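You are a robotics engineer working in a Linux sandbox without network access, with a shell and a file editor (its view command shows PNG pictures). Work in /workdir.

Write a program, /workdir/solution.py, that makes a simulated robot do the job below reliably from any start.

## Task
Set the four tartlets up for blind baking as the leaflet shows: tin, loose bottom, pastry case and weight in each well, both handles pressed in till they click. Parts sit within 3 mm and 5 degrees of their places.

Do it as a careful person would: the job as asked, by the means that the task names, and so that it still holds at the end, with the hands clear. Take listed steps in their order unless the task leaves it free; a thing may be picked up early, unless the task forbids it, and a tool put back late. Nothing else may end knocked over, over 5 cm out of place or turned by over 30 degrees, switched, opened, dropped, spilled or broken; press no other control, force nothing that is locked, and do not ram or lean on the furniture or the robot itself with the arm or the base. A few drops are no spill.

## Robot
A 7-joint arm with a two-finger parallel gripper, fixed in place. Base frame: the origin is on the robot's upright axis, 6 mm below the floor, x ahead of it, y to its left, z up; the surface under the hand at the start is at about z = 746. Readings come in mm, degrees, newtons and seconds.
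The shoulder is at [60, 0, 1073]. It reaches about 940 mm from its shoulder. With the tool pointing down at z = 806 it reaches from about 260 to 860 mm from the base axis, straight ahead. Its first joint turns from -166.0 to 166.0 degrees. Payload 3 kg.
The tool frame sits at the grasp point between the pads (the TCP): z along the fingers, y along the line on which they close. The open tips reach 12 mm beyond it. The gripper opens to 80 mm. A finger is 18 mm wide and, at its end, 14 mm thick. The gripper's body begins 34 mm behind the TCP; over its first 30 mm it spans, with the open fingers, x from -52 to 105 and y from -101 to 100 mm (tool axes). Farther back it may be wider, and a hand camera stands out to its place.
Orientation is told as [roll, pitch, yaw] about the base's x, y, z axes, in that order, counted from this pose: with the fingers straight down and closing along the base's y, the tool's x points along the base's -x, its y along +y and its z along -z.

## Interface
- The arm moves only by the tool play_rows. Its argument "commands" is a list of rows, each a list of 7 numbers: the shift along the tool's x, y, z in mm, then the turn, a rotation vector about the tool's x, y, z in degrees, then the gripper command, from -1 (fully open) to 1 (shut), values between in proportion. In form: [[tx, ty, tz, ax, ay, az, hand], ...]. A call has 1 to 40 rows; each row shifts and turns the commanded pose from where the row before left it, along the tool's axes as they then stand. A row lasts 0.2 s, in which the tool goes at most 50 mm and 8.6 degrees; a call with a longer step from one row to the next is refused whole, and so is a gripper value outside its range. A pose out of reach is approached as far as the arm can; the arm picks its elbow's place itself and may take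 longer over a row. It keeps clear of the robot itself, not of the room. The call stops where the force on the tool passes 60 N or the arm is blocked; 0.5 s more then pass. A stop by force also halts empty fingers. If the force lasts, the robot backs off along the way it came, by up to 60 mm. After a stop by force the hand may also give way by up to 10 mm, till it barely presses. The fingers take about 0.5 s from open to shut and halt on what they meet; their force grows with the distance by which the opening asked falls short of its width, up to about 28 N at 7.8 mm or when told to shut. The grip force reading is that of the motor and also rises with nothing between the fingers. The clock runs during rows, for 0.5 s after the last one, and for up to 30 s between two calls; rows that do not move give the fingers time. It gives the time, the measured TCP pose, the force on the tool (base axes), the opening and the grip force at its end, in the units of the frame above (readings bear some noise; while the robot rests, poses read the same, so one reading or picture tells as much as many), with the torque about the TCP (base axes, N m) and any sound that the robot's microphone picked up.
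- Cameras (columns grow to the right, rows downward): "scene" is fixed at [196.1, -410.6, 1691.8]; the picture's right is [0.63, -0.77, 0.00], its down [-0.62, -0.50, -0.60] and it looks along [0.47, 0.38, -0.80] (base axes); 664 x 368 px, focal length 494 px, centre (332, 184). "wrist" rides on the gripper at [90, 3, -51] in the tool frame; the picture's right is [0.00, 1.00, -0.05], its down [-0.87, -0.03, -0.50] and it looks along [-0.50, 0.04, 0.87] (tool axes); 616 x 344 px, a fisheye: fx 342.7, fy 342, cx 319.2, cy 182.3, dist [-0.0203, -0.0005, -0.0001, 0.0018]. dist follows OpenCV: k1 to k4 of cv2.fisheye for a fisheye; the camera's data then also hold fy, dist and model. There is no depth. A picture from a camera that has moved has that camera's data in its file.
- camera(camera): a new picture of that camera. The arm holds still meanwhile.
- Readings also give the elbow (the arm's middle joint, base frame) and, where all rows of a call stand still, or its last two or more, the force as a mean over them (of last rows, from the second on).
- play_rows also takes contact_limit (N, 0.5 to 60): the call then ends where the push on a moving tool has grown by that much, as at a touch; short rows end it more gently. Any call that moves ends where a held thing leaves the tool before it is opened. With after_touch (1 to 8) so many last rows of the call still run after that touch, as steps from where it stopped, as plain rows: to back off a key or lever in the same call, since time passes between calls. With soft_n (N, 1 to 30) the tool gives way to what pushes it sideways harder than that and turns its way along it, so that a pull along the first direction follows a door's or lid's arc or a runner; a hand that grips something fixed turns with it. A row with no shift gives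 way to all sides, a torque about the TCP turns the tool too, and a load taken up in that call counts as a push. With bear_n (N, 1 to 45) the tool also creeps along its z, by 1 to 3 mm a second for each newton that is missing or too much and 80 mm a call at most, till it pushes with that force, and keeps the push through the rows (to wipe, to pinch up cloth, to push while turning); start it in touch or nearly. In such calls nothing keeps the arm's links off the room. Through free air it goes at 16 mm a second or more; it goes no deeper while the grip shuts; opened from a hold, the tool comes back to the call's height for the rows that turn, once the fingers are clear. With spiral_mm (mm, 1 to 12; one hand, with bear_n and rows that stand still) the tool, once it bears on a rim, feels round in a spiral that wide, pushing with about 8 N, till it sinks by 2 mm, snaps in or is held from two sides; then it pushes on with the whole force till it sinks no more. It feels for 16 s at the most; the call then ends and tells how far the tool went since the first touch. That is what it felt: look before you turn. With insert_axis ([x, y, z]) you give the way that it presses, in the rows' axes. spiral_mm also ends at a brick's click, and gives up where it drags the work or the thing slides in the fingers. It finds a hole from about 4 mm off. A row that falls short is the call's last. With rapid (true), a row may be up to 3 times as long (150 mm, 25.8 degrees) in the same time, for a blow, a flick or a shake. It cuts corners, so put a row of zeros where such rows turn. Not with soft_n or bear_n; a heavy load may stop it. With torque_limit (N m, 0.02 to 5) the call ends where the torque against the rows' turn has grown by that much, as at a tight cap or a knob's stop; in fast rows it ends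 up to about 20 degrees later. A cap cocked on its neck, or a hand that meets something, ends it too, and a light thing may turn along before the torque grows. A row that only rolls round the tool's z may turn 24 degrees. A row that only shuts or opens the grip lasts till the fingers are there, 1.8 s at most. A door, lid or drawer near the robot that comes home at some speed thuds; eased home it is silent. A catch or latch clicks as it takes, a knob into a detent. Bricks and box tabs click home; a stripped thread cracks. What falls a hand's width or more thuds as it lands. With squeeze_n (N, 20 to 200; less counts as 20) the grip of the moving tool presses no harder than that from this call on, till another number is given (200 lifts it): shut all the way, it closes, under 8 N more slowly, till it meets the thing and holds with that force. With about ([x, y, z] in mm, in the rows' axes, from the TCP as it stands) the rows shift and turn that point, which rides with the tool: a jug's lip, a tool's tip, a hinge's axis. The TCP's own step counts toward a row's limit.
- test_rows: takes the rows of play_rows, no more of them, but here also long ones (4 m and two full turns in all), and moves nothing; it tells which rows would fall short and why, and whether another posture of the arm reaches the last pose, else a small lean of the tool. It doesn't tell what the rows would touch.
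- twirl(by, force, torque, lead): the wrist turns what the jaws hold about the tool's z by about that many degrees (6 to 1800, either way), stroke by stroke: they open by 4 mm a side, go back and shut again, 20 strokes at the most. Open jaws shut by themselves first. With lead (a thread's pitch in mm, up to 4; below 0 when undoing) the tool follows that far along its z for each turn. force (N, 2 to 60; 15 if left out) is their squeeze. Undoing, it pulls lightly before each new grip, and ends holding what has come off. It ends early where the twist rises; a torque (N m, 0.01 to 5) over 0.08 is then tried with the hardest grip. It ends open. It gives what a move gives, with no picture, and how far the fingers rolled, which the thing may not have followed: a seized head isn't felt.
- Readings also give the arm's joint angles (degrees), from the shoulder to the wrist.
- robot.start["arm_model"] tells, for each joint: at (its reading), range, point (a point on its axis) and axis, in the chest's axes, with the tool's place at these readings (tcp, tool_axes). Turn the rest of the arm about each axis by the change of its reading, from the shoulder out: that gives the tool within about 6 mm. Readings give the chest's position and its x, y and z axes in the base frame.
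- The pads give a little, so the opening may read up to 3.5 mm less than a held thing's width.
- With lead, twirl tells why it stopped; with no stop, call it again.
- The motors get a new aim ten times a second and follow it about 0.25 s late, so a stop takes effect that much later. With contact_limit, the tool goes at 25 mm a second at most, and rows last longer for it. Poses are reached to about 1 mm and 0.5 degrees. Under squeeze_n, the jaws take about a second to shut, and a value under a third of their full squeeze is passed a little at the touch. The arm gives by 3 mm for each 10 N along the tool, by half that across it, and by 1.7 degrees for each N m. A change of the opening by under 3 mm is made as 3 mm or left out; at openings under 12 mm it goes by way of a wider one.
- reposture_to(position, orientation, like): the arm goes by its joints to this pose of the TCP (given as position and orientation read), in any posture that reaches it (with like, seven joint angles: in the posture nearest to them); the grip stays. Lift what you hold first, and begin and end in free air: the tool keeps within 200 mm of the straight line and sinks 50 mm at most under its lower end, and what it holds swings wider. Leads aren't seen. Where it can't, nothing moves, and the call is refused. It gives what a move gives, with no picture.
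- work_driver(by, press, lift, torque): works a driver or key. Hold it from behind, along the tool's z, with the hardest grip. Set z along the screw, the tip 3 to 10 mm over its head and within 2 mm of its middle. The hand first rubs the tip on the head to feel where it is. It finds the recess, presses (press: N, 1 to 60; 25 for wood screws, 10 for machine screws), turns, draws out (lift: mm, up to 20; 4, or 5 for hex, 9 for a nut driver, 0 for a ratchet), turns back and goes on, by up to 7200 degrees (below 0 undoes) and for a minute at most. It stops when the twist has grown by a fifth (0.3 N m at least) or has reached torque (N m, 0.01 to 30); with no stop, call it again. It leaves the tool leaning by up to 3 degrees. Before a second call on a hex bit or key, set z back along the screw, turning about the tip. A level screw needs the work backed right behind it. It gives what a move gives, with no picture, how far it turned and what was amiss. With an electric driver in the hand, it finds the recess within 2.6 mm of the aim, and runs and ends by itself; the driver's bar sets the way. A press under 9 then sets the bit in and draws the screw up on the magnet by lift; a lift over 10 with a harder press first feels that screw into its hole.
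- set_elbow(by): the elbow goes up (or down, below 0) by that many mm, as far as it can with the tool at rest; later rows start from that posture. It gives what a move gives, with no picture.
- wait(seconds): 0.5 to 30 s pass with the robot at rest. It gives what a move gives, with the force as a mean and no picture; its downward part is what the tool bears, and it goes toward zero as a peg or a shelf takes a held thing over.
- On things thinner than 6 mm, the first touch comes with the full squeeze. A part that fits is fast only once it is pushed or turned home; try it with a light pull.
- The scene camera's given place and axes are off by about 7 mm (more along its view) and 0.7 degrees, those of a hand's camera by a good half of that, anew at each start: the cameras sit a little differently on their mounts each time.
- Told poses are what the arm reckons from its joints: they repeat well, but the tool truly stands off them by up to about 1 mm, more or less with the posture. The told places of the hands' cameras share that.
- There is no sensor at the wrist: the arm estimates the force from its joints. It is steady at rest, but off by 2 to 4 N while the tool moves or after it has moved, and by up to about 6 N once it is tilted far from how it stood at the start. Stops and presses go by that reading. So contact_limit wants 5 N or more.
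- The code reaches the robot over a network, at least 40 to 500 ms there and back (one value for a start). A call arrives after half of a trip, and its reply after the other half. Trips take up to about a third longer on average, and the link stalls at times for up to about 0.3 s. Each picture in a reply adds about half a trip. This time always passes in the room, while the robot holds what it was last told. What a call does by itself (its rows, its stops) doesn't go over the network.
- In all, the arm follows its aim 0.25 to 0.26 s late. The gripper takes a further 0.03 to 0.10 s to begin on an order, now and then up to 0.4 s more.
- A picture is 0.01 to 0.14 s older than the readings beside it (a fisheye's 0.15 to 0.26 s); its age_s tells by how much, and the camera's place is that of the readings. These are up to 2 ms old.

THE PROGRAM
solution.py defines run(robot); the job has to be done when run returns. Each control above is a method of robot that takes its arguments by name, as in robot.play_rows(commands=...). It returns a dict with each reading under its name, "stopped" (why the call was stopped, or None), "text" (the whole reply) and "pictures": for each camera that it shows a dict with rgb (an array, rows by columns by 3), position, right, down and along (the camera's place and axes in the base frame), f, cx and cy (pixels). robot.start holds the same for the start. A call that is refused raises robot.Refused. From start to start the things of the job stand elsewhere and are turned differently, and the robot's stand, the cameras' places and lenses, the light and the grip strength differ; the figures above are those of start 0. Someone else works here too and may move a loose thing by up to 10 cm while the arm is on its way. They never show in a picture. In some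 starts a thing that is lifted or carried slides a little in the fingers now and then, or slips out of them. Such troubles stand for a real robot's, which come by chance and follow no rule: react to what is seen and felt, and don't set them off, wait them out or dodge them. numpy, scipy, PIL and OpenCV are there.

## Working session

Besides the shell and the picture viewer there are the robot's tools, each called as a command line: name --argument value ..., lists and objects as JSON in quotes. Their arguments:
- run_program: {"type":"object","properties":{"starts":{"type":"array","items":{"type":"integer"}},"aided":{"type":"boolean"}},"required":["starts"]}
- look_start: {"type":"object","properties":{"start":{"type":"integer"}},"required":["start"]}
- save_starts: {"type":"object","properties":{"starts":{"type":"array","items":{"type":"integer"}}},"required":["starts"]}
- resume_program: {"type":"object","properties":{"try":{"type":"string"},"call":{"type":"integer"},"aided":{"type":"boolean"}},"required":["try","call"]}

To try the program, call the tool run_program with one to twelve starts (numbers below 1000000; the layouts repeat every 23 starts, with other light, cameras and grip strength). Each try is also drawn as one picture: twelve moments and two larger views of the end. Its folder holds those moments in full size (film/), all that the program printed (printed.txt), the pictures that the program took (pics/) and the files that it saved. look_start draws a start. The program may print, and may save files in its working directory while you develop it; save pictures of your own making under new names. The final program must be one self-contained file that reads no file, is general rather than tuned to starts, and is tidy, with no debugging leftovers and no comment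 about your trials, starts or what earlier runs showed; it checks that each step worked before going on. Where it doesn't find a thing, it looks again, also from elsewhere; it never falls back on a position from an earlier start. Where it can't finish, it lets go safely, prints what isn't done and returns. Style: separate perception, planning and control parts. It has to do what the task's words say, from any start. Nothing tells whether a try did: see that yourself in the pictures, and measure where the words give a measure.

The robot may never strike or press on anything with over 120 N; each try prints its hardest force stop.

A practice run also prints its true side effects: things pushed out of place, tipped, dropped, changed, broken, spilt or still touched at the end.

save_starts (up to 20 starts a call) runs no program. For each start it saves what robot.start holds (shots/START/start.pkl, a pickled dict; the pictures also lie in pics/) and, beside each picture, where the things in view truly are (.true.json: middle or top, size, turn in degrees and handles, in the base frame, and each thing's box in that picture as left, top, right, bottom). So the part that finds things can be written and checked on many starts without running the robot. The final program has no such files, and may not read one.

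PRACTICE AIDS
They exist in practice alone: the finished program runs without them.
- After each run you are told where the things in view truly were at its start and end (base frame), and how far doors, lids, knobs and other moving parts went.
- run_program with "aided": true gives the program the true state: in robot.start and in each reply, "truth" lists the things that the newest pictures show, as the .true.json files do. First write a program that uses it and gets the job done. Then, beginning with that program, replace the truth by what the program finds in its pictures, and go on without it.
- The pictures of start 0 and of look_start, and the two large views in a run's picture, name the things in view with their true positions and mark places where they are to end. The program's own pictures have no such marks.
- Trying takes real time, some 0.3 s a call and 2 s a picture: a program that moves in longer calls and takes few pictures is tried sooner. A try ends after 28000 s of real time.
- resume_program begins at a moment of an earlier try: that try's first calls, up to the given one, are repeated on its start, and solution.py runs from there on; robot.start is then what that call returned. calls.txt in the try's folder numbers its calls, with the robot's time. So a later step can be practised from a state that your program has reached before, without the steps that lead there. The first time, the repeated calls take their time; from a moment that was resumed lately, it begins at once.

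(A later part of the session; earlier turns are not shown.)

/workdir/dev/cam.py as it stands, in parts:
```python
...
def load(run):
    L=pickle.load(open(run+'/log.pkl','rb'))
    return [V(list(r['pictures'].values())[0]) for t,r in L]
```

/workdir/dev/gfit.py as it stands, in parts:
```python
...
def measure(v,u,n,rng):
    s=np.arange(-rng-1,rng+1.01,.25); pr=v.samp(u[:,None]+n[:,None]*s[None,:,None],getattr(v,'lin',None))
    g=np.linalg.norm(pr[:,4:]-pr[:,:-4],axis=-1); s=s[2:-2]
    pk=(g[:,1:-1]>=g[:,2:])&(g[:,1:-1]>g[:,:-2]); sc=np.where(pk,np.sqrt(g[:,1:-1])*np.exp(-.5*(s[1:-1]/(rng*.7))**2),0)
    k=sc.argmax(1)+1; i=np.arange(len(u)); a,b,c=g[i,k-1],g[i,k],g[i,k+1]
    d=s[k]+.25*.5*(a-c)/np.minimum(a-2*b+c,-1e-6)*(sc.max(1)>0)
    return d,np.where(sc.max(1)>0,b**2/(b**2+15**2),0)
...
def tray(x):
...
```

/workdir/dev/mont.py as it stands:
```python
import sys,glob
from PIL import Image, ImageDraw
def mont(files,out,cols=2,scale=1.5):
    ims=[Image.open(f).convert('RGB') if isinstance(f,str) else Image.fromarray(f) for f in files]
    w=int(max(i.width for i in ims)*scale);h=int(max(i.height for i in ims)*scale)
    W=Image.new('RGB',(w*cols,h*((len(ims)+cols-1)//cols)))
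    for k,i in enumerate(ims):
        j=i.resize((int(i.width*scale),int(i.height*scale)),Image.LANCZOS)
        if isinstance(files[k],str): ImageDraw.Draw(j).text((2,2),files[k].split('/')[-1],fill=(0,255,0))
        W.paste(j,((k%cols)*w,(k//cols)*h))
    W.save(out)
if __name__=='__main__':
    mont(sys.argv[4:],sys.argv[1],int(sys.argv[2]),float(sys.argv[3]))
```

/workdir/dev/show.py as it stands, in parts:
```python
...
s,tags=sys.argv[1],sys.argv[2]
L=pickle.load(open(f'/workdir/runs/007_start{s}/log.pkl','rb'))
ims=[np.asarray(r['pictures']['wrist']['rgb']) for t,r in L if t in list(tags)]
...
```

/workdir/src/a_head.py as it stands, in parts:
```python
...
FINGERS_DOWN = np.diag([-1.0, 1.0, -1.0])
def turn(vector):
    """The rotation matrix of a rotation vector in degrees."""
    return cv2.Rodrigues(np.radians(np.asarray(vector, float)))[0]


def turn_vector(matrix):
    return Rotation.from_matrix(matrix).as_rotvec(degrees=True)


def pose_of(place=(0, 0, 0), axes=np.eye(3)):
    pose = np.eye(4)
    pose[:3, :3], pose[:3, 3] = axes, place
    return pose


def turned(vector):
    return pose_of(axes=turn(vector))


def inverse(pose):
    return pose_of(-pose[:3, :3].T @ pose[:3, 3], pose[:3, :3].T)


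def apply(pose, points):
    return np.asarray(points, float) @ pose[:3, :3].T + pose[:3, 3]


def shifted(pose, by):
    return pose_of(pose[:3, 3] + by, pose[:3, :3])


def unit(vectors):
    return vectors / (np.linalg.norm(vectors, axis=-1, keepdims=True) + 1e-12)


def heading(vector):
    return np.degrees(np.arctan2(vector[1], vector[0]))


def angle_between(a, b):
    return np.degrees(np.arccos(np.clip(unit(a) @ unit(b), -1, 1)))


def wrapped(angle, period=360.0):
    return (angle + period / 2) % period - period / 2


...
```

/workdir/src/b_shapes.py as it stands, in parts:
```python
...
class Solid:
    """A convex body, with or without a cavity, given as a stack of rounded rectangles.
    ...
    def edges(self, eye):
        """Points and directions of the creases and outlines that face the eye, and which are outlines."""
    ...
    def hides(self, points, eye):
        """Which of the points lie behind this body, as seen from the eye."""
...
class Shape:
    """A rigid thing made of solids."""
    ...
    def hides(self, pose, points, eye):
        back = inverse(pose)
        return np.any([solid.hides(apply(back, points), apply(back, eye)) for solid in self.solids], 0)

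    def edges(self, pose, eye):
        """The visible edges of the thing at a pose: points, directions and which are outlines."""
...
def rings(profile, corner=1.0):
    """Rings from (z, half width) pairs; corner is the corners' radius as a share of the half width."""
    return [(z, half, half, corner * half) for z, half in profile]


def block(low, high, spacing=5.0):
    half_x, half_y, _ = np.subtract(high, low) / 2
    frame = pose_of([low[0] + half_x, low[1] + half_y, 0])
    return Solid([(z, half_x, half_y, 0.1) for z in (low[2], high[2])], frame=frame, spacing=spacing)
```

View /workdir/v/m.png

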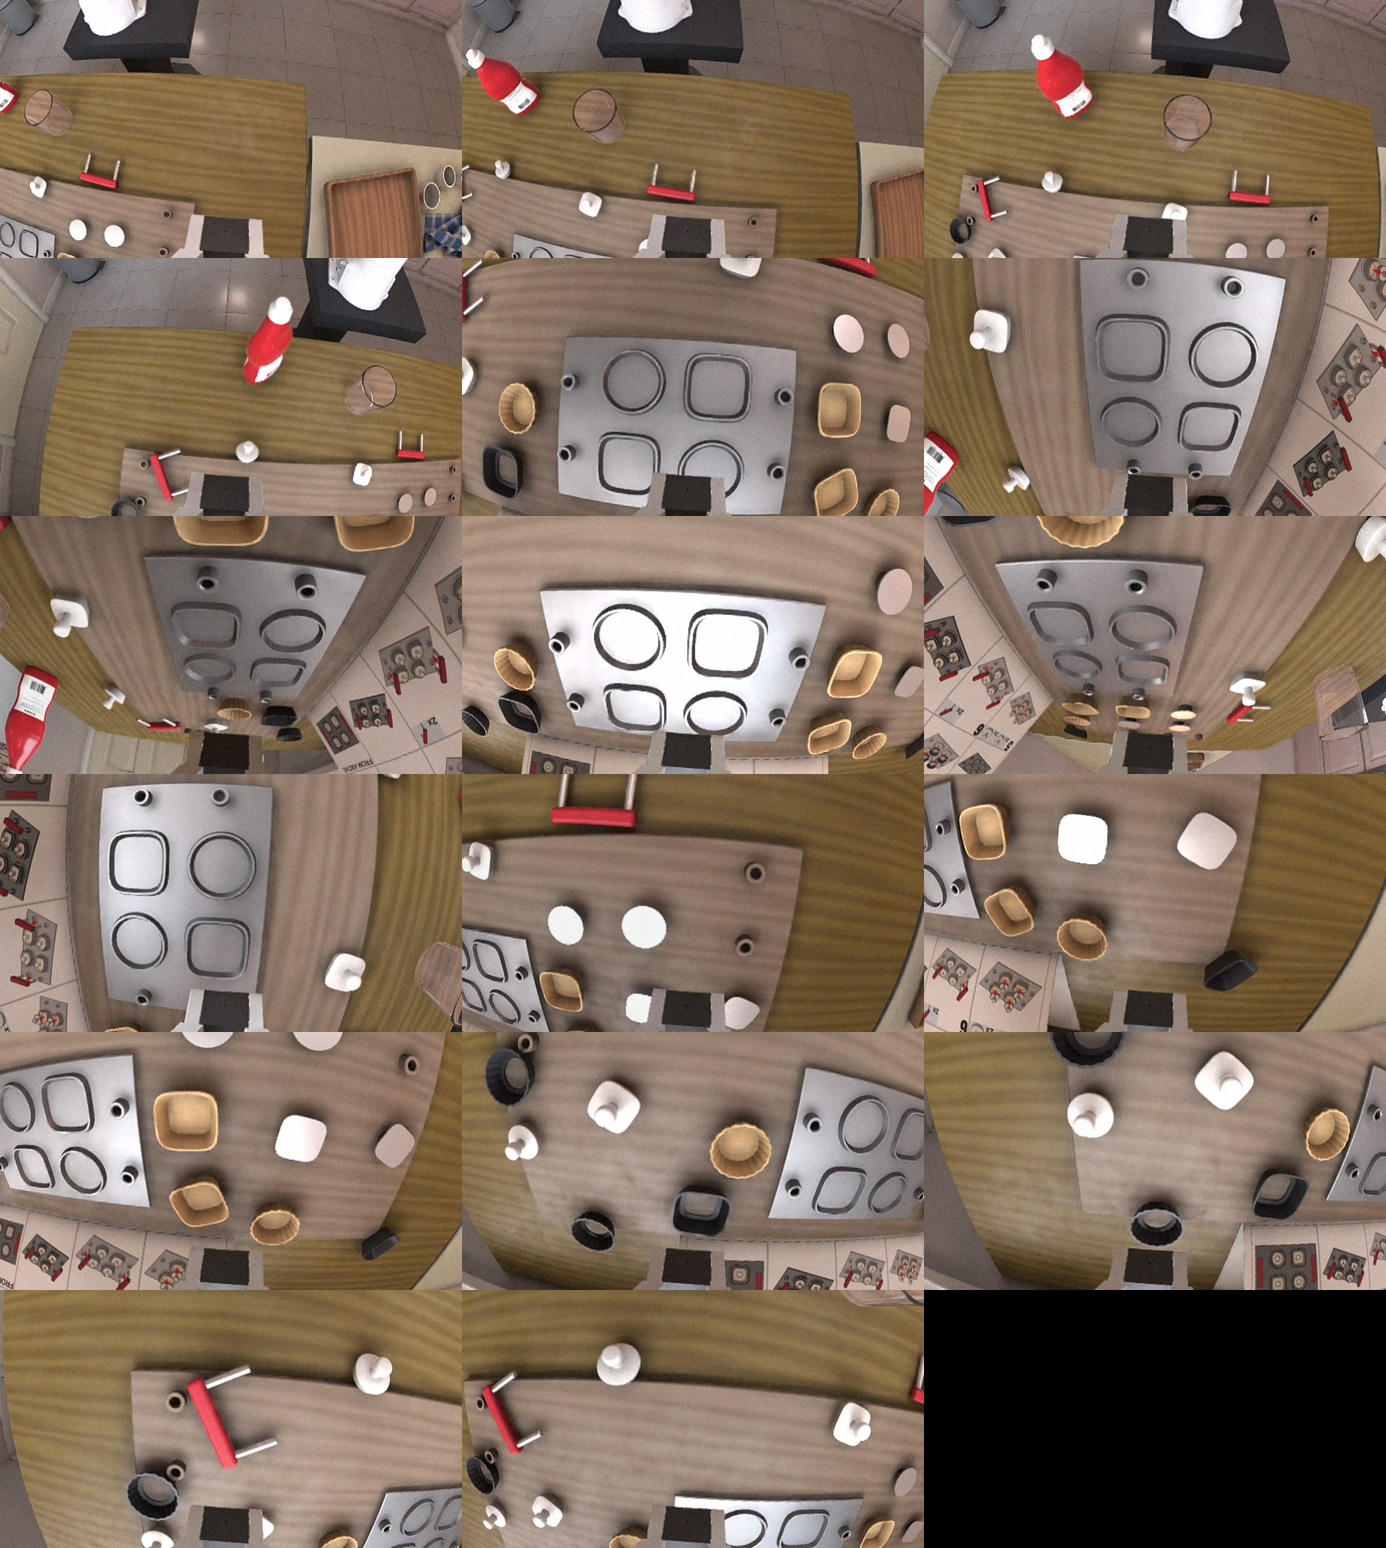

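```bash
cd /workdir && python3 - <<'E'
import pickle,numpy as np
L=pickle.load(open('runs/007_start73/log.pkl','rb'))
s=L[0][1]
print(s.keys())
for t in s['truth']: print({k:v for k,v in t.items() if k not in('box','boxes')})
print(s['arm_model'])
print({k:v for k,v in s['pictures']['wrist'].items() if k!='rgb'})
print([ (k,s[k]) for k in s if 'chest' in k])
for t,r in L[2:]:
    for x in r['truth']:
        if 'handle' in x['name']: print(t,x)
E
```

```text
dict_keys(['stopped', 't', 'position', 'orientation', 'wrist_force', 'torque', 'grip_width', 'grasp_force', 'joint angles', 'elbow', 'chest position', 'chest axes', 'truth', 'pictures', 'arm_model'])
{'name': 'round tartlet tin', 'centre': [625.0, -500.0, 762.0], 'size': [58.0, 58.0, 19.0], 'yaw': 170.0, 'tilt': 0, 'foot_top_z': [752.0, 771.0]}
{'name': 'round tin bottom', 'centre': [595.0, 52.0, 765.0], 'size': [41.0, 41.0, 2.0], 'yaw': 107.0, 'tilt': 0, 'foot_top_z': [764.0, 766.0]}
{'name': 'round pastry case', 'centre': [788.0, 124.0, 763.0], 'size': [53.0, 53.0, 20.0], 'yaw': -92.0, 'tilt': 0, 'foot_top_z': [752.0, 773.0]}
{'name': 'round pie weight', 'centre': [697.0, -502.0, 770.0], 'size': [40.0, 40.0, 36.0], 'yaw': -17.0, 'tilt': 0, 'foot_top_z': [752.0, 788.0]}
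{'name': 'square tartlet tin', 'centre': [768.0, -316.0, 762.0], 'size': [58.0, 58.0, 19.0], 'yaw': -6.0, 'tilt': 0, 'foot_top_z': [752.0, 771.0]}
{'name': 'square tin bottom', 'centre': [685.0, 232.0, 765.0], 'size': [41.0, 41.0, 2.0], 'yaw': 63.0, 'tilt': 0, 'foot_top_z': [764.0, 766.0]}
{'name': 'square pastry case', 'centre': [762.0, 45.0, 763.0], 'size': [53.0, 53.0, 20.0], 'yaw': -158.0, 'tilt': 0, 'foot_top_z': [752.0, 773.0]}
{'name': 'square pie weight', 'centre': [661.0, -395.0, 770.0], 'size': [40.0, 40.0, 36.0], 'yaw': -36.0, 'tilt': 0, 'foot_top_z': [752.0, 788.0]}
{'name': 'square tartlet tin', 'centre': [834.0, 282.0, 757.0], 'size': [58.0, 58.0, 19.0], 'yaw': 51.0, 'tilt': 18, 'foot_top_z': [738.0, 775.0]}
{'name': 'square tin bottom', 'centre': [688.0, 132.0, 765.0], 'size': [41.0, 41.0, 2.0], 'yaw': 81.0, 'tilt': 0, 'foot_top_z': [764.0, 766.0]}
{'name': 'square pastry case', 'centre': [675.0, 36.0, 763.0], 'size': [53.0, 53.0, 20.0], 'yaw': -89.0, 'tilt': 0, 'foot_top_z': [752.0, 773.0]}
{'name': 'square pie weight', 'centre': [527.0, -66.0, 770.0], 'size': [40.0, 40.0, 36.0], 'yaw': 74.0, 'tilt': 0, 'foot_top_z': [752.0, 788.0]}
{'name': 'round tartlet tin', 'centre': [817.0, -440.0, 762.0], 'size': [58.0, 58.0, 19.0], 'yaw': -104.0, 'tilt': 0, 'foot_top_z': [752.0, 771.0]}
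{'name': 'round tin bottom', 'centre': [591.0, 133.0, 765.0], 'size': [41.0, 41.0, 2.0], 'yaw': 103.0, 'tilt': 0, 'foot_top_z': [764.0, 766.0]}
{'name': 'round pastry case', 'centre': [693.0, -287.0, 763.0], 'size': [53.0, 53.0, 20.0], 'yaw': -162.0, 'tilt': 0, 'foot_top_z': [752.0, 773.0]}
{'name': 'round pie weight', 'centre': [484.0, -294.0, 764.0], 'size': [40.0, 40.0, 36.0], 'yaw': 57.0, 'tilt': 26, 'foot_top_z': [735.0, 792.0]}
{'at': [30.23, -6.29, 0.13, 135.63, -0.11, 50.76, 30.25], 'range': [[-164.0, 164.0], [-99.0, 99.0], [-164.0, 164.0], [6.0, 174.0], [-164.0, 164.0], [-33.0, 179.0], [-209.0, 119.0]], 'point': [[60.0, 0.0, 0.0], [60.0, 0.0, 0.0], [30.1, -17.4, 314.1], [100.8, 24.0, 323.1], [402.2, 200.5, 143.5], [402.2, 200.5, 143.5], [478.1, 244.8, 36.4]], 'axis': [[0.0, 0.0, 1.0], [-0.5035, 0.864, 0.0], [-0.0947, -0.0552, 0.994], [-0.5054, 0.8629, -0.0002], [0.6675, 0.3908, -0.6339], [-0.5065, 0.8623, -0.0017], [-0.0005, -0.0023, -1.0]], 'slides': [False, False, False, False, False, False, False], 'tcp': [478.0, 244.6, -63.6], 'tool_axes': [[-1.0, -0.0032, 0.0005], [-0.0032, 1.0, -0.0023], [-0.0005, -0.0023, -1.0]]}
{'position': array([ 394.8,  238.6, 1055.3]), 'right': array([-0.0409,  0.996 , -0.0801]), 'down': array([0.8364, 0.0779, 0.5427]), 'along': array([ 0.5467, -0.0447, -0.8361]), 'f': 348.0, 'cx': 289.5, 'cy': 182.3, 'fy': 347.2, 'dist': array([-0.0319,  0.0111, -0.0014,  0.0015]), 'model': 'fisheye', 'age_s': 0.239}
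[('chest position', [-0.1, 0.1, 1072.8]), ('chest axes', [[1.0, 0.0001, 0.0], [-0.0001, 1.0, 0.0], [0.0, 0.0, 1.0]])]
```

```bash
cd /workdir && python3 - <<'E'
import sys,pickle,numpy as np
sys.path.insert(0,'/workdir/dev')
from mont import mont
ims=[np.asarray(pickle.load(open(f'shots/{s}/start.pkl','rb'))['pictures']['scene']['rgb']) for s in range(24)]
mont(ims,'/workdir/v/m.png',4,.72)
E
```

```text
(no output)
```

View /workdir/v/m.png

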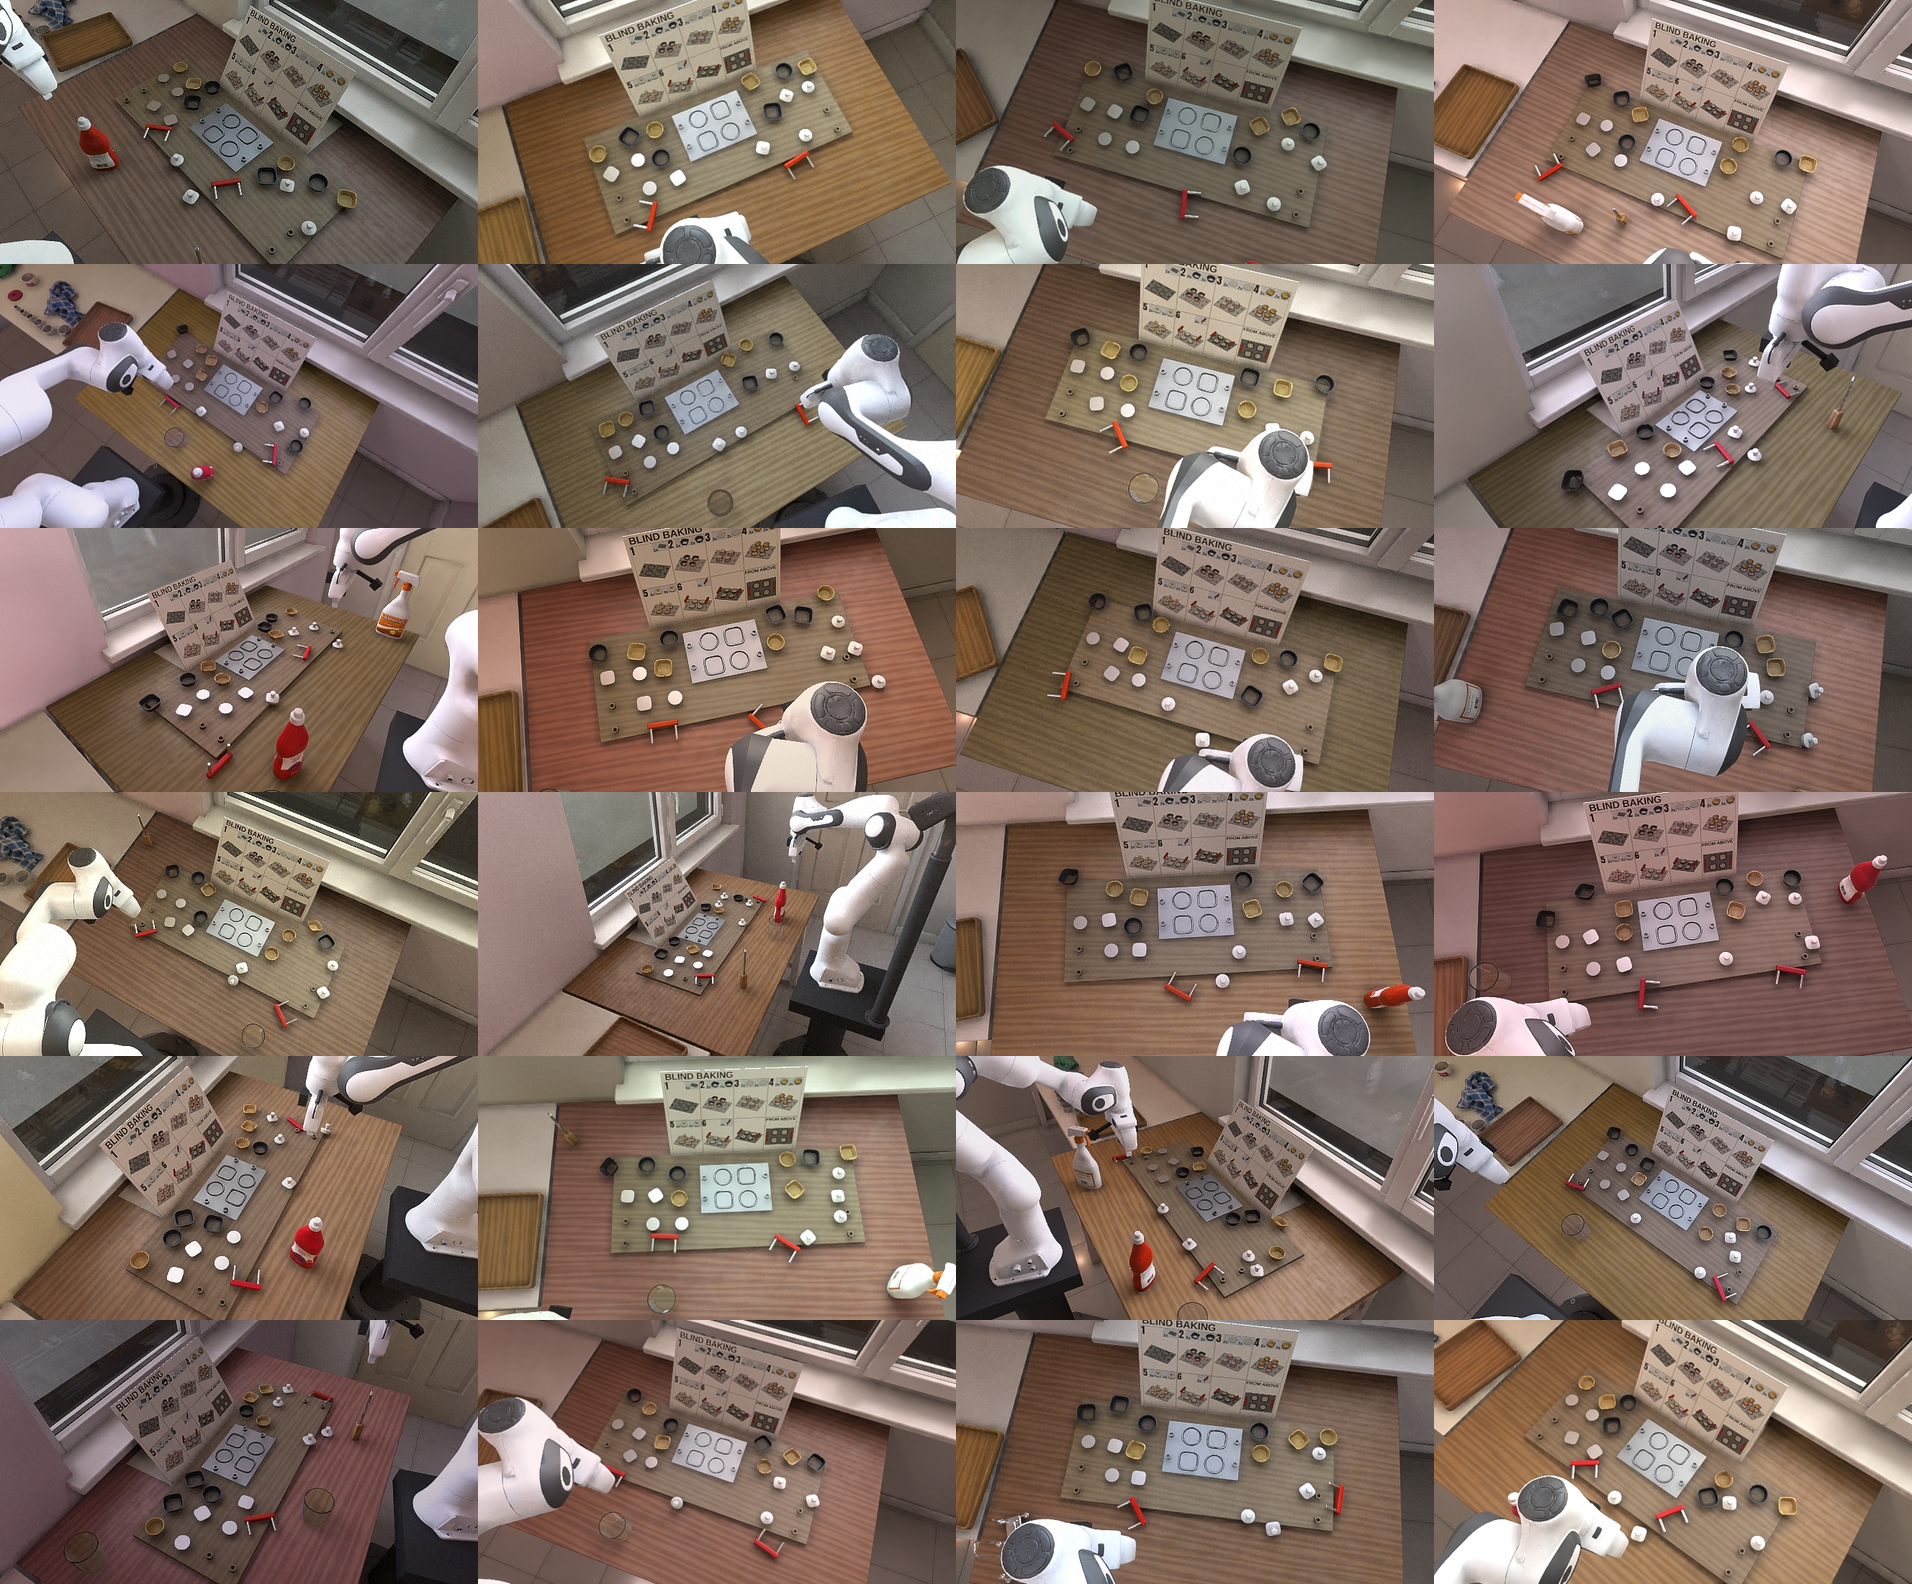

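```bash
cd /workdir && cat > src/c_models.py <<'E'


# ======================================================================================================
# The things of the job and the hand
# ======================================================================================================
# Places are given in the tray's frame: its origin is the middle of the tray's top, x points to the leaflet.

BOARD_TOP, TABLE_TOP = -6.5, -18.5
BOARD_LOW, BOARD_HIGH = np.array([-193.0, -396.0]), np.array([122.0, 396.0])
PLATE_HALF = np.array([80.7, 113.4])
WELLS = [(39, 39), (39, -39), (-39, 39), (-39, -39)]
HANDLE_SIDES, LEG_SPACING = (100, -100), (35, -35)
SOCKET_HEIGHT, PEDESTAL_HEIGHT = 12.2, 12.0
STANDS = [(x, y) for x in (-98, -168) for y in (-350, 350)]
LEAFLET_FOOT, LEAFLET_LEAN, LEAFLET_HALF, LEAFLET_TOP = 133.0, 0.573, 212.0, 255.0
CORNERS = {"round": 1.0, "square": 0.56}


class Kind:
    """A sort of part. It looks the same after a turn by period (0: any); seat is its foot's height in the tray."""

    def __init__(self, family, form, shape, period, seat):
        self.family, self.form, self.shape, self.period, self.seat = family, form, shape, period, seat
        self.name = f"{form} {family}".strip()

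    def turns(self, step):
        """The turns about its axis that leave it looking the same."""
        return [turned([0, 0, angle]) for angle in range(0, 360, self.period or step)]


class Thing:
    """A part where it was seen. Support is the share of its edges that the pictures bear out."""

    def __init__(self, kind, pose, support=0.0):
        self.kind, self.pose, self.support = kind, pose, support

    @property
    def middle(self):
        return apply(self.pose, self.kind.shape.middle)

    @property
    def cloud(self):
        return apply(self.pose, self.kind.shape.cloud)

    def error(self, goal):
        """How far it is from a goal, in mm and degrees, with its symmetry taken into account."""
        relative = inverse(goal) @ self.pose
        twist = abs(wrapped(heading(relative[:3, 0]), self.kind.period)) if self.kind.period else 0.0
        distance = np.linalg.norm(self.middle - apply(goal, self.kind.shape.middle))
        return distance, max(twist, angle_between(relative[:3, 2], Z))


def make_kinds():
    kinds = []
    for form, corner in CORNERS.items():
        period = 90 if form == "square" else 0
        tin = Solid(rings([(0, 23), (18.7, 29)], corner),
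                    rings([(18.7, 26.6), (1.9, 21.2), (1.9, 15.6), (0, 15.6)], corner))
        bottom = Solid(rings([(0, 20.5), (1.5, 20.5)], corner))
        case = Solid(rings([(0, 20.7), (20.2, 26)], corner), rings([(20.2, 24), (2.7, 18)], corner))
        weight = [Solid(rings([(0, 17.1), (12.3, 20)], corner)), Solid(rings([(12.3, 5.7), (21, 5.7)])),
                  Solid(rings([(21, 5.7), (27, 8.4), (33.5, 8.4), (35.5, 7)]))]
        kinds += [Kind("tin", form, Shape(tin), period, 0.3), Kind("bottom", form, Shape(bottom), period, 2.3),
                  Kind("case", form, Shape(case), period, 3.8), Kind("weight", form, Shape(*weight), period, 6.5)]
    bar = Solid([(x, 7, 8, 2.5) for x in (-44, 44)], frame=pose_of([0, 0, 49], turn([0, 90, 0])))
    legs = [Solid(rings([(0, 3.5), (42, 3.5)]), frame=pose_of([x, 0, 0])) for x in LEG_SPACING]
    return kinds + [Kind("handle", "", Shape(bar, *legs), 180, 0.5)]


def make_well(form, place):
    return Solid(rings([(0, 30.8), (4.8, 28.2)], CORNERS[form]), rings([(4.8, 27.9), (0, 24.2)], CORNERS[form]),
                 pose_of([*place, 0]))


def make_tray(forms):
    sockets = [Solid(rings([(0, 7.6), (SOCKET_HEIGHT, 7.6)]), rings([(SOCKET_HEIGHT, 5.4), (10.6, 4.5)]),
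                     pose_of([x, y, 0]), 1.5) for x in LEG_SPACING for y in HANDLE_SIDES]
    return Shape(block([*-PLATE_HALF, -1], [*PLATE_HALF, 0]), *sockets, *map(make_well, forms, WELLS))


def finger_boxes(opening):
    """The fingers as boxes (low corner, high corner) in the tool's frame. They thicken towards the hand."""
    inner = opening / 2
    steps = [(2, 12, 9, 15), (-8, 2, 9, 18), (-18, -8, 10, 22), (-34, -18, 11, 27)]
    return np.array([np.sort([(-half, side * inner, start), (half, side * (inner + thickness), end)], 0)
                     for start, end, half, thickness in steps for side in (-1, 1)])


KINDS = make_kinds()
HAND_BOXES = np.array([[(-21, -101, -55), (21, 101, -34)], [(-32, -101, -112), (32, 101, -55)],
                       [(-52, -19, -72), (-20, 19, -34)], [(74, -20, -85), (118, 20, -37)],
                       [(20, -16, -110), (100, 16, -64)]], float)
E
cat > src/d_vision.py <<'E'


# ======================================================================================================
# Perception
# ======================================================================================================

class View:
    """A picture of the wrist camera. Mount corrects the camera's told pose; all views share it."""

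    def __init__(self, picture, tool, opening, mount):
        axes = np.array([picture["right"], picture["down"], picture["along"]], float).T
        self.told = pose_of(picture["position"], Rotation.from_matrix(axes).as_matrix())
        self.tool, self.mount = tool, mount
        self.focal = np.array([picture["f"], picture["fy"]])
        self.centre = np.array([picture["cx"], picture["cy"]])
        self.distortion = [*picture["dist"][::-1], 1.0]
        self.colours = np.log(cv2.GaussianBlur(np.float32(picture["rgb"]), (0, 0), 0.7) + 15)
        across, down = (cv2.Scharr(self.colours, -1, *order) / 32 for order in ((1, 0), (0, 1)))
        field = np.dstack([(across ** 2 - down ** 2).mean(-1), (2 * across * down).mean(-1)])
        self.edges = field / np.sqrt(np.linalg.norm(field, axis=-1, keepdims=True) + 1e-12)
        free = np.full(field.shape[:2], 1, np.uint8)
        for box in finger_boxes(opening):
            corners = apply(tool, list(itertools.product(*box.T)))
            cv2.fillConvexPoly(free, cv2.convexHull(np.int32(self.project(corners))), 0)
        self.free = cv2.erode(free, np.ones((9, 9), np.uint8), borderValue=0)

    @property
    def pose(self):
        return self.told @ self.mount

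    @property
    def eye(self):
        return self.pose[:3, 3]

    def project(self, points):
        local = apply(inverse(self.pose), points)
        sideways = np.hypot(local[..., :1], local[..., 1:2]) + 1e-9
        angle = np.minimum(np.arctan2(sideways, local[..., 2:]), 1.35)
        return local[..., :2] * (angle * np.polyval(self.distortion, angle ** 2) / sideways) * self.focal + self.centre

    @staticmethod
    def sample(image, pixels, method=cv2.INTER_LINEAR):
        grid = np.float32(pixels).reshape(-1, pixels.shape[-2], 2) if pixels.size else np.zeros((1, 1, 2), np.float32)
        values = cv2.remap(image, grid, None, method).reshape(-1, *image.shape[2:])
        return values[:pixels.size // 2].reshape(pixels.shape[:-1] + image.shape[2:])

    def shows(self, points):
        return self.sample(self.free, self.project(points), cv2.INTER_NEAREST) > 0

    def edge_steps(self, pixels, normals, reach):
        """The strongest edges across short lines: how many pixels along they lie, and how clear they are (0 to 1)."""
        steps = np.arange(-np.ceil(reach) - 1, np.ceil(reach) + 1.1, 0.5)
        field = self.sample(self.edges, pixels[:, None] + normals[:, None] * steps[:, None], cv2.INTER_CUBIC)
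        across, down = normals.T[:, :, None]
        profile = field[..., 0] * (across ** 2 - down ** 2) + field[..., 1] * 2 * across * down
        before, here, after = profile[:, :-2], profile[:, 1:-1], profile[:, 2:]
        peaks = np.where((here > before) & (here >= after) & (here > 0), here, 0)
        places = steps[1:-1] + 0.25 * np.clip((after - before) / (np.abs(2 * here - before - after) + 1e-9), -1, 1)
        best = np.argsort(-peaks, 1)[:, :4]
        return np.take_along_axis(places, best, 1), clearness(np.take_along_axis(peaks, best, 1))


def clearness(gradient):
    """From 0 for wood grain and noise to 1 for the edge of a thing."""
    return gradient ** 2 / (gradient ** 2 + 0.045 ** 2)


class EdgeMatches:
    """The edges of a shape at a pose, each with the picture edges that lie within reach (mm) of it."""

    def __init__(self, shape, pose, views, reach, hiding=()):
        columns = []
        for view in views:
            points, tangents, outlines = shape.edges(pose, view.eye)
            seen = view.shows(points)
            for thing in hiding:
                seen &= ~thing.kind.shape.hides(thing.pose, points, view.eye)
            points, sight = points[seen], points[seen] - view.eye
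            normals = unit(np.cross(tangents[seen], sight))
            pixels = view.project(points)
            step = (view.project(points + 0.1 * normals) - pixels) / 0.1
            scale = np.linalg.norm(step, axis=1)
            offsets, weights = view.edge_steps(pixels, unit(step), 1 + reach * scale.max(initial=0))
            levers = -np.hstack([normals @ view.pose[:3, :3], np.radians(np.cross(sight, normals)) @ view.pose[:3, :3]])
            columns.append((points, normals, outlines[seen], offsets / scale[:, None], weights,
                            np.hypot(0.55 / scale, 0.45), levers))
        (self.points, self.normals, self.outlines, self.offsets, self.weights, self.noise,
         self.camera_levers) = map(np.concatenate, zip(*columns))
        self.reach = reach

    def levers(self, frame):
        """How far each edge moves for each mm and degree that the shape moves along and about a frame's axes."""
        normals = self.normals @ frame[:3, :3]
        return np.hstack([normals, np.radians(np.cross(apply(inverse(frame), self.points), normals))])

    def solve(self, levers, spread, moved):
        """The move that lays the edges onto the pictures' edges, and the support that they then have."""
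        move, stiffness = np.zeros(len(spread)), 8 / np.square(spread)
        for slack in self.reach * np.array([0.6, 0.5, 0.4, 0.3, 0.2, 0.12, 0.06, 0, 0]):
            variance = self.noise ** 2 + slack ** 2
            pull = self.weights * np.exp(-0.5 * (self.offsets - (levers @ move)[:, None]) ** 2 / variance[:, None])
            total = pull.sum(1) + 1e-9
            weighted = levers.T * total / (total + 0.3) / variance
            move = np.linalg.solve(weighted @ levers + np.diag(stiffness),
                                   weighted @ ((pull * self.offsets).sum(1) / total) - stiffness * moved)
        shares = np.where(self.outlines, 1.0, 0.5)
        return move, shares @ pull.max(1) / (shares.sum() + 3)


def small_move(move):
    return pose_of(move[:3], turn(move[3:6]))


def fit_pose(shape, pose, views, spread, reaches=(5, 2), hiding=(), frame=None):
    """Fits a shape's edges to the pictures; gives the pose and its support.

    Spread tells how far the pose may be off, along and about the frame's axes (the shape's own, unless given).
    Six more numbers tell the same of the camera's mount, which is then fitted too.
    """
    frame = pose @ pose_of(shape.middle) if frame is None else frame
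    moved, support = np.zeros(len(spread)), 0.0
    for reach in reaches:
        matches = EdgeMatches(shape, pose, views, reach, hiding)
        levers = np.hstack([matches.levers(frame), matches.camera_levers])[:, :len(spread)]
        move, support = matches.solve(levers, spread, moved)
        change = frame @ small_move(move) @ inverse(frame)
        pose, frame, moved = change @ pose, change @ frame, moved + move
        if len(spread) > 6:
            views[0].mount[:] = views[0].mount @ small_move(move[6:])
    return pose, support


class Plane:
    """A grid of points on a level plane, onto which pictures are laid to be seen from straight above."""

    def __init__(self, frame, low, high, height, cell):
        x, y = np.meshgrid(np.arange(low[0], high[0], cell), np.arange(low[1], high[1], cell))
        self.local, self.cell = np.dstack([x, y, np.full(x.shape, height)]), cell
        self.points = apply(frame, self.local)

    def colours(self, view):
        """The picture on the plane, and a weight that is 0 where it isn't seen and grows with the view's steepness."""
        pixels = view.project(self.points)
        steepness = np.maximum(unit(view.eye - self.points)[..., 2], 0) ** 4
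        return view.sample(view.colours, pixels), view.sample(view.free, pixels, cv2.INTER_NEAREST) * steepness

    def mean(self, views, measure):
        """The mean over the views of what measure makes of their colours."""
        total, weights = 0, 0.03
        for view in views:
            colours, weight = self.colours(view)
            total, weights = total + np.atleast_3d(measure(colours)) * weight[..., None], weights + weight[..., None]
        return np.float32(total / weights)

    def edge_field(self, colours):
        """Each edge as a vector at twice the angle of its normal, as long as the edge is clear."""
        across, down = (cv2.Scharr(colours, -1, *order) / 32 for order in ((1, 0), (0, 1)))
        field = np.dstack([(across ** 2 - down ** 2).mean(-1), (2 * across * down).mean(-1)])
        return unit(field) * clearness(np.sqrt(np.linalg.norm(field, axis=-1, keepdims=True)) / 1.5)

    def match(self, field, points, tangents, blur):
        """How well an outline fits the edge field, for each place of its origin."""
        half = int(np.abs(points[:, :2]).max() / self.cell + 3 * blur / self.cell) + 2
        kernel = np.zeros((2 * half + 1, 2 * half + 1, 2), np.float32)
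        columns, rows = np.int32(np.round(points[:, :2] / self.cell)).T + half
        along, across = tangents[:, :2].T
        np.add.at(kernel, (rows, columns), np.stack([across ** 2 - along ** 2, -2 * along * across], -1) / len(points))
        kernel = cv2.GaussianBlur(kernel, (0, 0), blur / self.cell)
        return sum(cv2.filter2D(field[..., k], -1, kernel[..., k], borderType=cv2.BORDER_CONSTANT) for k in (0, 1))

    def peaks(self, scores, least, apart):
        """The places (row, column) that score best in their surroundings, the best first."""
        found = np.argwhere((scores == ndimage.maximum_filter(scores, int(2 * apart / self.cell))) & (scores > least))
        return sorted(map(tuple, found), key=lambda place: -scores[place])


class Tray:
    """The tray's pose and the forms of its wells."""

    LEVEL = [10, 10, 10, 0.02, 0.02, 5]
    MOUNT = [4, 4, 6, 0.6, 0.6, 0.6]

    def __init__(self, pose, forms, support):
        self.pose, self.forms, self.support, self.shape = pose, forms, support, make_tray(forms)

    @classmethod
    def find(cls, views, rough_height):
        plane = Plane(np.eye(4), (300, -560), (1000, 560), rough_height, 2.0)
        field, plain = plane.mean(views, plane.edge_field), make_tray(["round"] * len(WELLS))
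        guesses = []
        for angle in range(-90, 90, 4):
            points, tangents, _ = plain.edges(turned([0, 0, angle]), 1e4 * Z)
            scores = plane.match(field, points, tangents, 3.0)
            best = np.unravel_index(scores.argmax(), scores.shape)
            guesses.append((scores[best], pose_of(plane.points[best], turn([0, 0, angle]))))
        pose = max(guesses, key=lambda guess: guess[0])[1]
        pose, _ = max((fit_pose(plain, shifted(pose, lift * Z), views, cls.LEVEL, (10, 6, 3)) for lift in (-12, 0, 12)),
                      key=lambda result: result[1])
        forms = [max(CORNERS, key=lambda form: fit_pose(Shape(make_well(form, place)), pose, views, [0.5] * 6, [2])[1])
                 for place in WELLS]
        pose, support = fit_pose(make_tray(forms), pose, views, cls.LEVEL)
        return cls(pose, forms, support)

    def calibrate(self, views):
        """Fits the camera's mount together with the tray's pose; the views have to come from several sides."""
        self.pose, self.support = fit_pose(self.shape, self.pose, views, self.LEVEL + self.MOUNT, (12, 8, 5, 3, 2, 1.5))
E
cat > dev/ds.py <<'E'
import sys,pickle,glob,time
sys.path.insert(0,'/workdir/dev')
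from mont import mont
for f in sorted(glob.glob('/workdir/src/*.py')): exec(compile(open(f).read(),f,'exec'))
np.set_printoptions(precision=2,suppress=True,linewidth=200)
STARTS=[69,72,73,77,80,81,85,87,89,91]
def rpose(r): return pose_of(r['position'],Rotation.from_euler('xyz',r['orientation'],degrees=True).as_matrix()@FINGERS_DOWN)
def loadset(s):
    L=pickle.load(open(f'/workdir/runs/007_start{s}/log.pkl','rb')); mount=np.eye(4); V={}
    for t,r in L[2:]:
        v=View(r['pictures']['wrist'],rpose(r['pose']),r['pose']['grip_width'],mount); v.rgb=np.asarray(r['pictures']['wrist']['rgb']); v.r=r
        V.setdefault(t,[]).append(v)
    truth={}
    for t,r in L:
        if t!='tray':
            for x in r['truth']: truth[(x['name'],round(x['centre'][0]/10),round(x['centre'][1]/10))]=x
    return V,mount,list(truth.values()),L
def draw(v,items,scale=2,crop=None,col=(0,255,0)):
    im=cv2.resize(v.rgb,None,fx=scale,fy=scale,interpolation=cv2.INTER_CUBIC);U=[]
    fr=cv2.resize(v.free,None,fx=scale,fy=scale,interpolation=cv2.INTER_NEAREST); im[cv2.morphologyEx(fr,cv2.MORPH_GRADIENT,np.ones((2,2)))>0]=(0,128,255)
    for sh,po in items:
        P=sh.edges(po,v.eye)[0]; u=v.project(P); U.append(u)
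        for p in u[v.shows(P)]: cv2.circle(im,tuple(np.round((p+.5)*scale-.5).astype(int)),1 if scale>2 else 0,col,-1)
    if crop:
        U=np.vstack(U);c=((U.min(0)+U.max(0))/2*scale)
        im=cv2.getRectSubPix(im,(crop,crop),tuple(np.round(c)+.5))
    return im
E
cat > dev/t1.py <<'E'
from ds import *
out={}
for s in STARTS:
    V,mount,truth,L=loadset(s); t0=time.time()
    tr=Tray.find(V['B'],764); t1=time.time(); p0=tr.pose.copy(); s0=tr.support
    tr.calibrate(V['B'][1:4]+V['T'])
    zb=np.median([x['centre'][2] for x in truth if 'bottom' in x['name']])
    print(s,''.join(f[0] for f in tr.forms),p0[:3,3],'%.2f'%s0,tr.pose[:3,3],'%.2f %.2f'%(heading(tr.pose[:3,0]),tr.support),'dz %.1f'%(tr.pose[2,3]+6.25-zb),mount[:3,3],turn_vector(mount[:3,:3]),'%.1f %.1f'%(t1-t0,time.time()-t1),len(truth))
    out[s]=(tr.pose,tr.forms,mount.copy())
pickle.dump(out,open('/workdir/dev/trays.pkl','wb'))
E
cd dev && python3 t1.py
```

```text
69 rssr [708.65  39.37 762.95] 0.46 [708.01  35.07 765.02] -8.81 0.60 dz 1.3 [-1.82 -0.91 -1.02] [-0.1  -0.27 -0.24] 1.5 0.6 16
72 rssr [694.77 129.66 765.88] 0.55 [692.66 130.89 766.91] 11.63 0.49 dz 0.2 [ 0.95 -1.85 -0.41] [0.   0.06 0.06] 1.5 0.6 16
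73 rssr [ 694.53 -128.13  751.58] 0.46 [ 698.54 -125.36  759.8 ] -0.83 0.53 dz 1.1 [ 4.02  1.61 -5.88] [-0.47 -0.19  0.43] 1.5 0.6 16
77 rssr [ 679.   -142.28  754.2 ] 0.45 [ 678.34 -127.97  750.97] -8.21 0.56 dz 1.2 [ 3.8  -2.36  0.59] [ 0.04  1.02 -0.21] 1.5 0.5 17
80 rssr [663.38 -97.49 762.45] 0.47 [665.87 -94.91 768.7 ] -12.16 0.55 dz 1.9 [ 5.8   2.06 -5.1 ] [-0.11 -0.37 -0.36] 1.5 0.6 17
81 rssr [715.25 -60.07 756.21] 0.45 [715.29 -57.88 754.99] 5.29 0.58 dz 1.2 [ 2.52 -3.25  1.52] [-0.13  0.01  0.58] 1.6 0.6 16
85 rssr [694.31  69.49 754.56] 0.50 [695.89  77.54 754.02] -7.71 0.54 dz 1.3 [ 0.63 -2.62  2.09] [-0.41  0.72  0.05] 1.5 0.6 16
87 rssr [691.2   -6.95 758.63] 0.56 [689.4   -2.36 766.46] 4.49 0.48 dz 1.7 [ 2.21  2.48 -8.5 ] [ 0.21  0.21 -0.18] 1.5 0.5 18
89 rssr [674.62 -61.51 753.72] 0.62 [675.46 -49.47 757.26] -12.57 0.61 dz 0.5 [ 8.26 -0.2  -3.9 ] [-0.1   0.36 -0.09] 1.4 0.5 16
91 rssr [696.07 -36.8  739.02] 0.45 [696.83 -30.21 749.12] -8.01 0.56 dz 0.4 [ 2.45 -1.45 -8.99] [-0.43  0.37  0.31] 1.5 0.5 16
```

```bash
cd /workdir/dev && cat > t2.py <<'E'
from ds import *
TR=pickle.load(open('trays.pkl','rb'))
ims=[]
for s in (72,87):
    V,mount,truth,L=loadset(s); pose,forms,m=TR[s]; mount[:]=m
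    for v in [V['T'][0],V['T'][2],V['T'][5]]: ims.append(draw(v,[(make_tray(forms),pose)],3,900))
mont(ims,'/workdir/v/m.png',3,.7)
E
python3 t2.py
```

```text
(no output)
```

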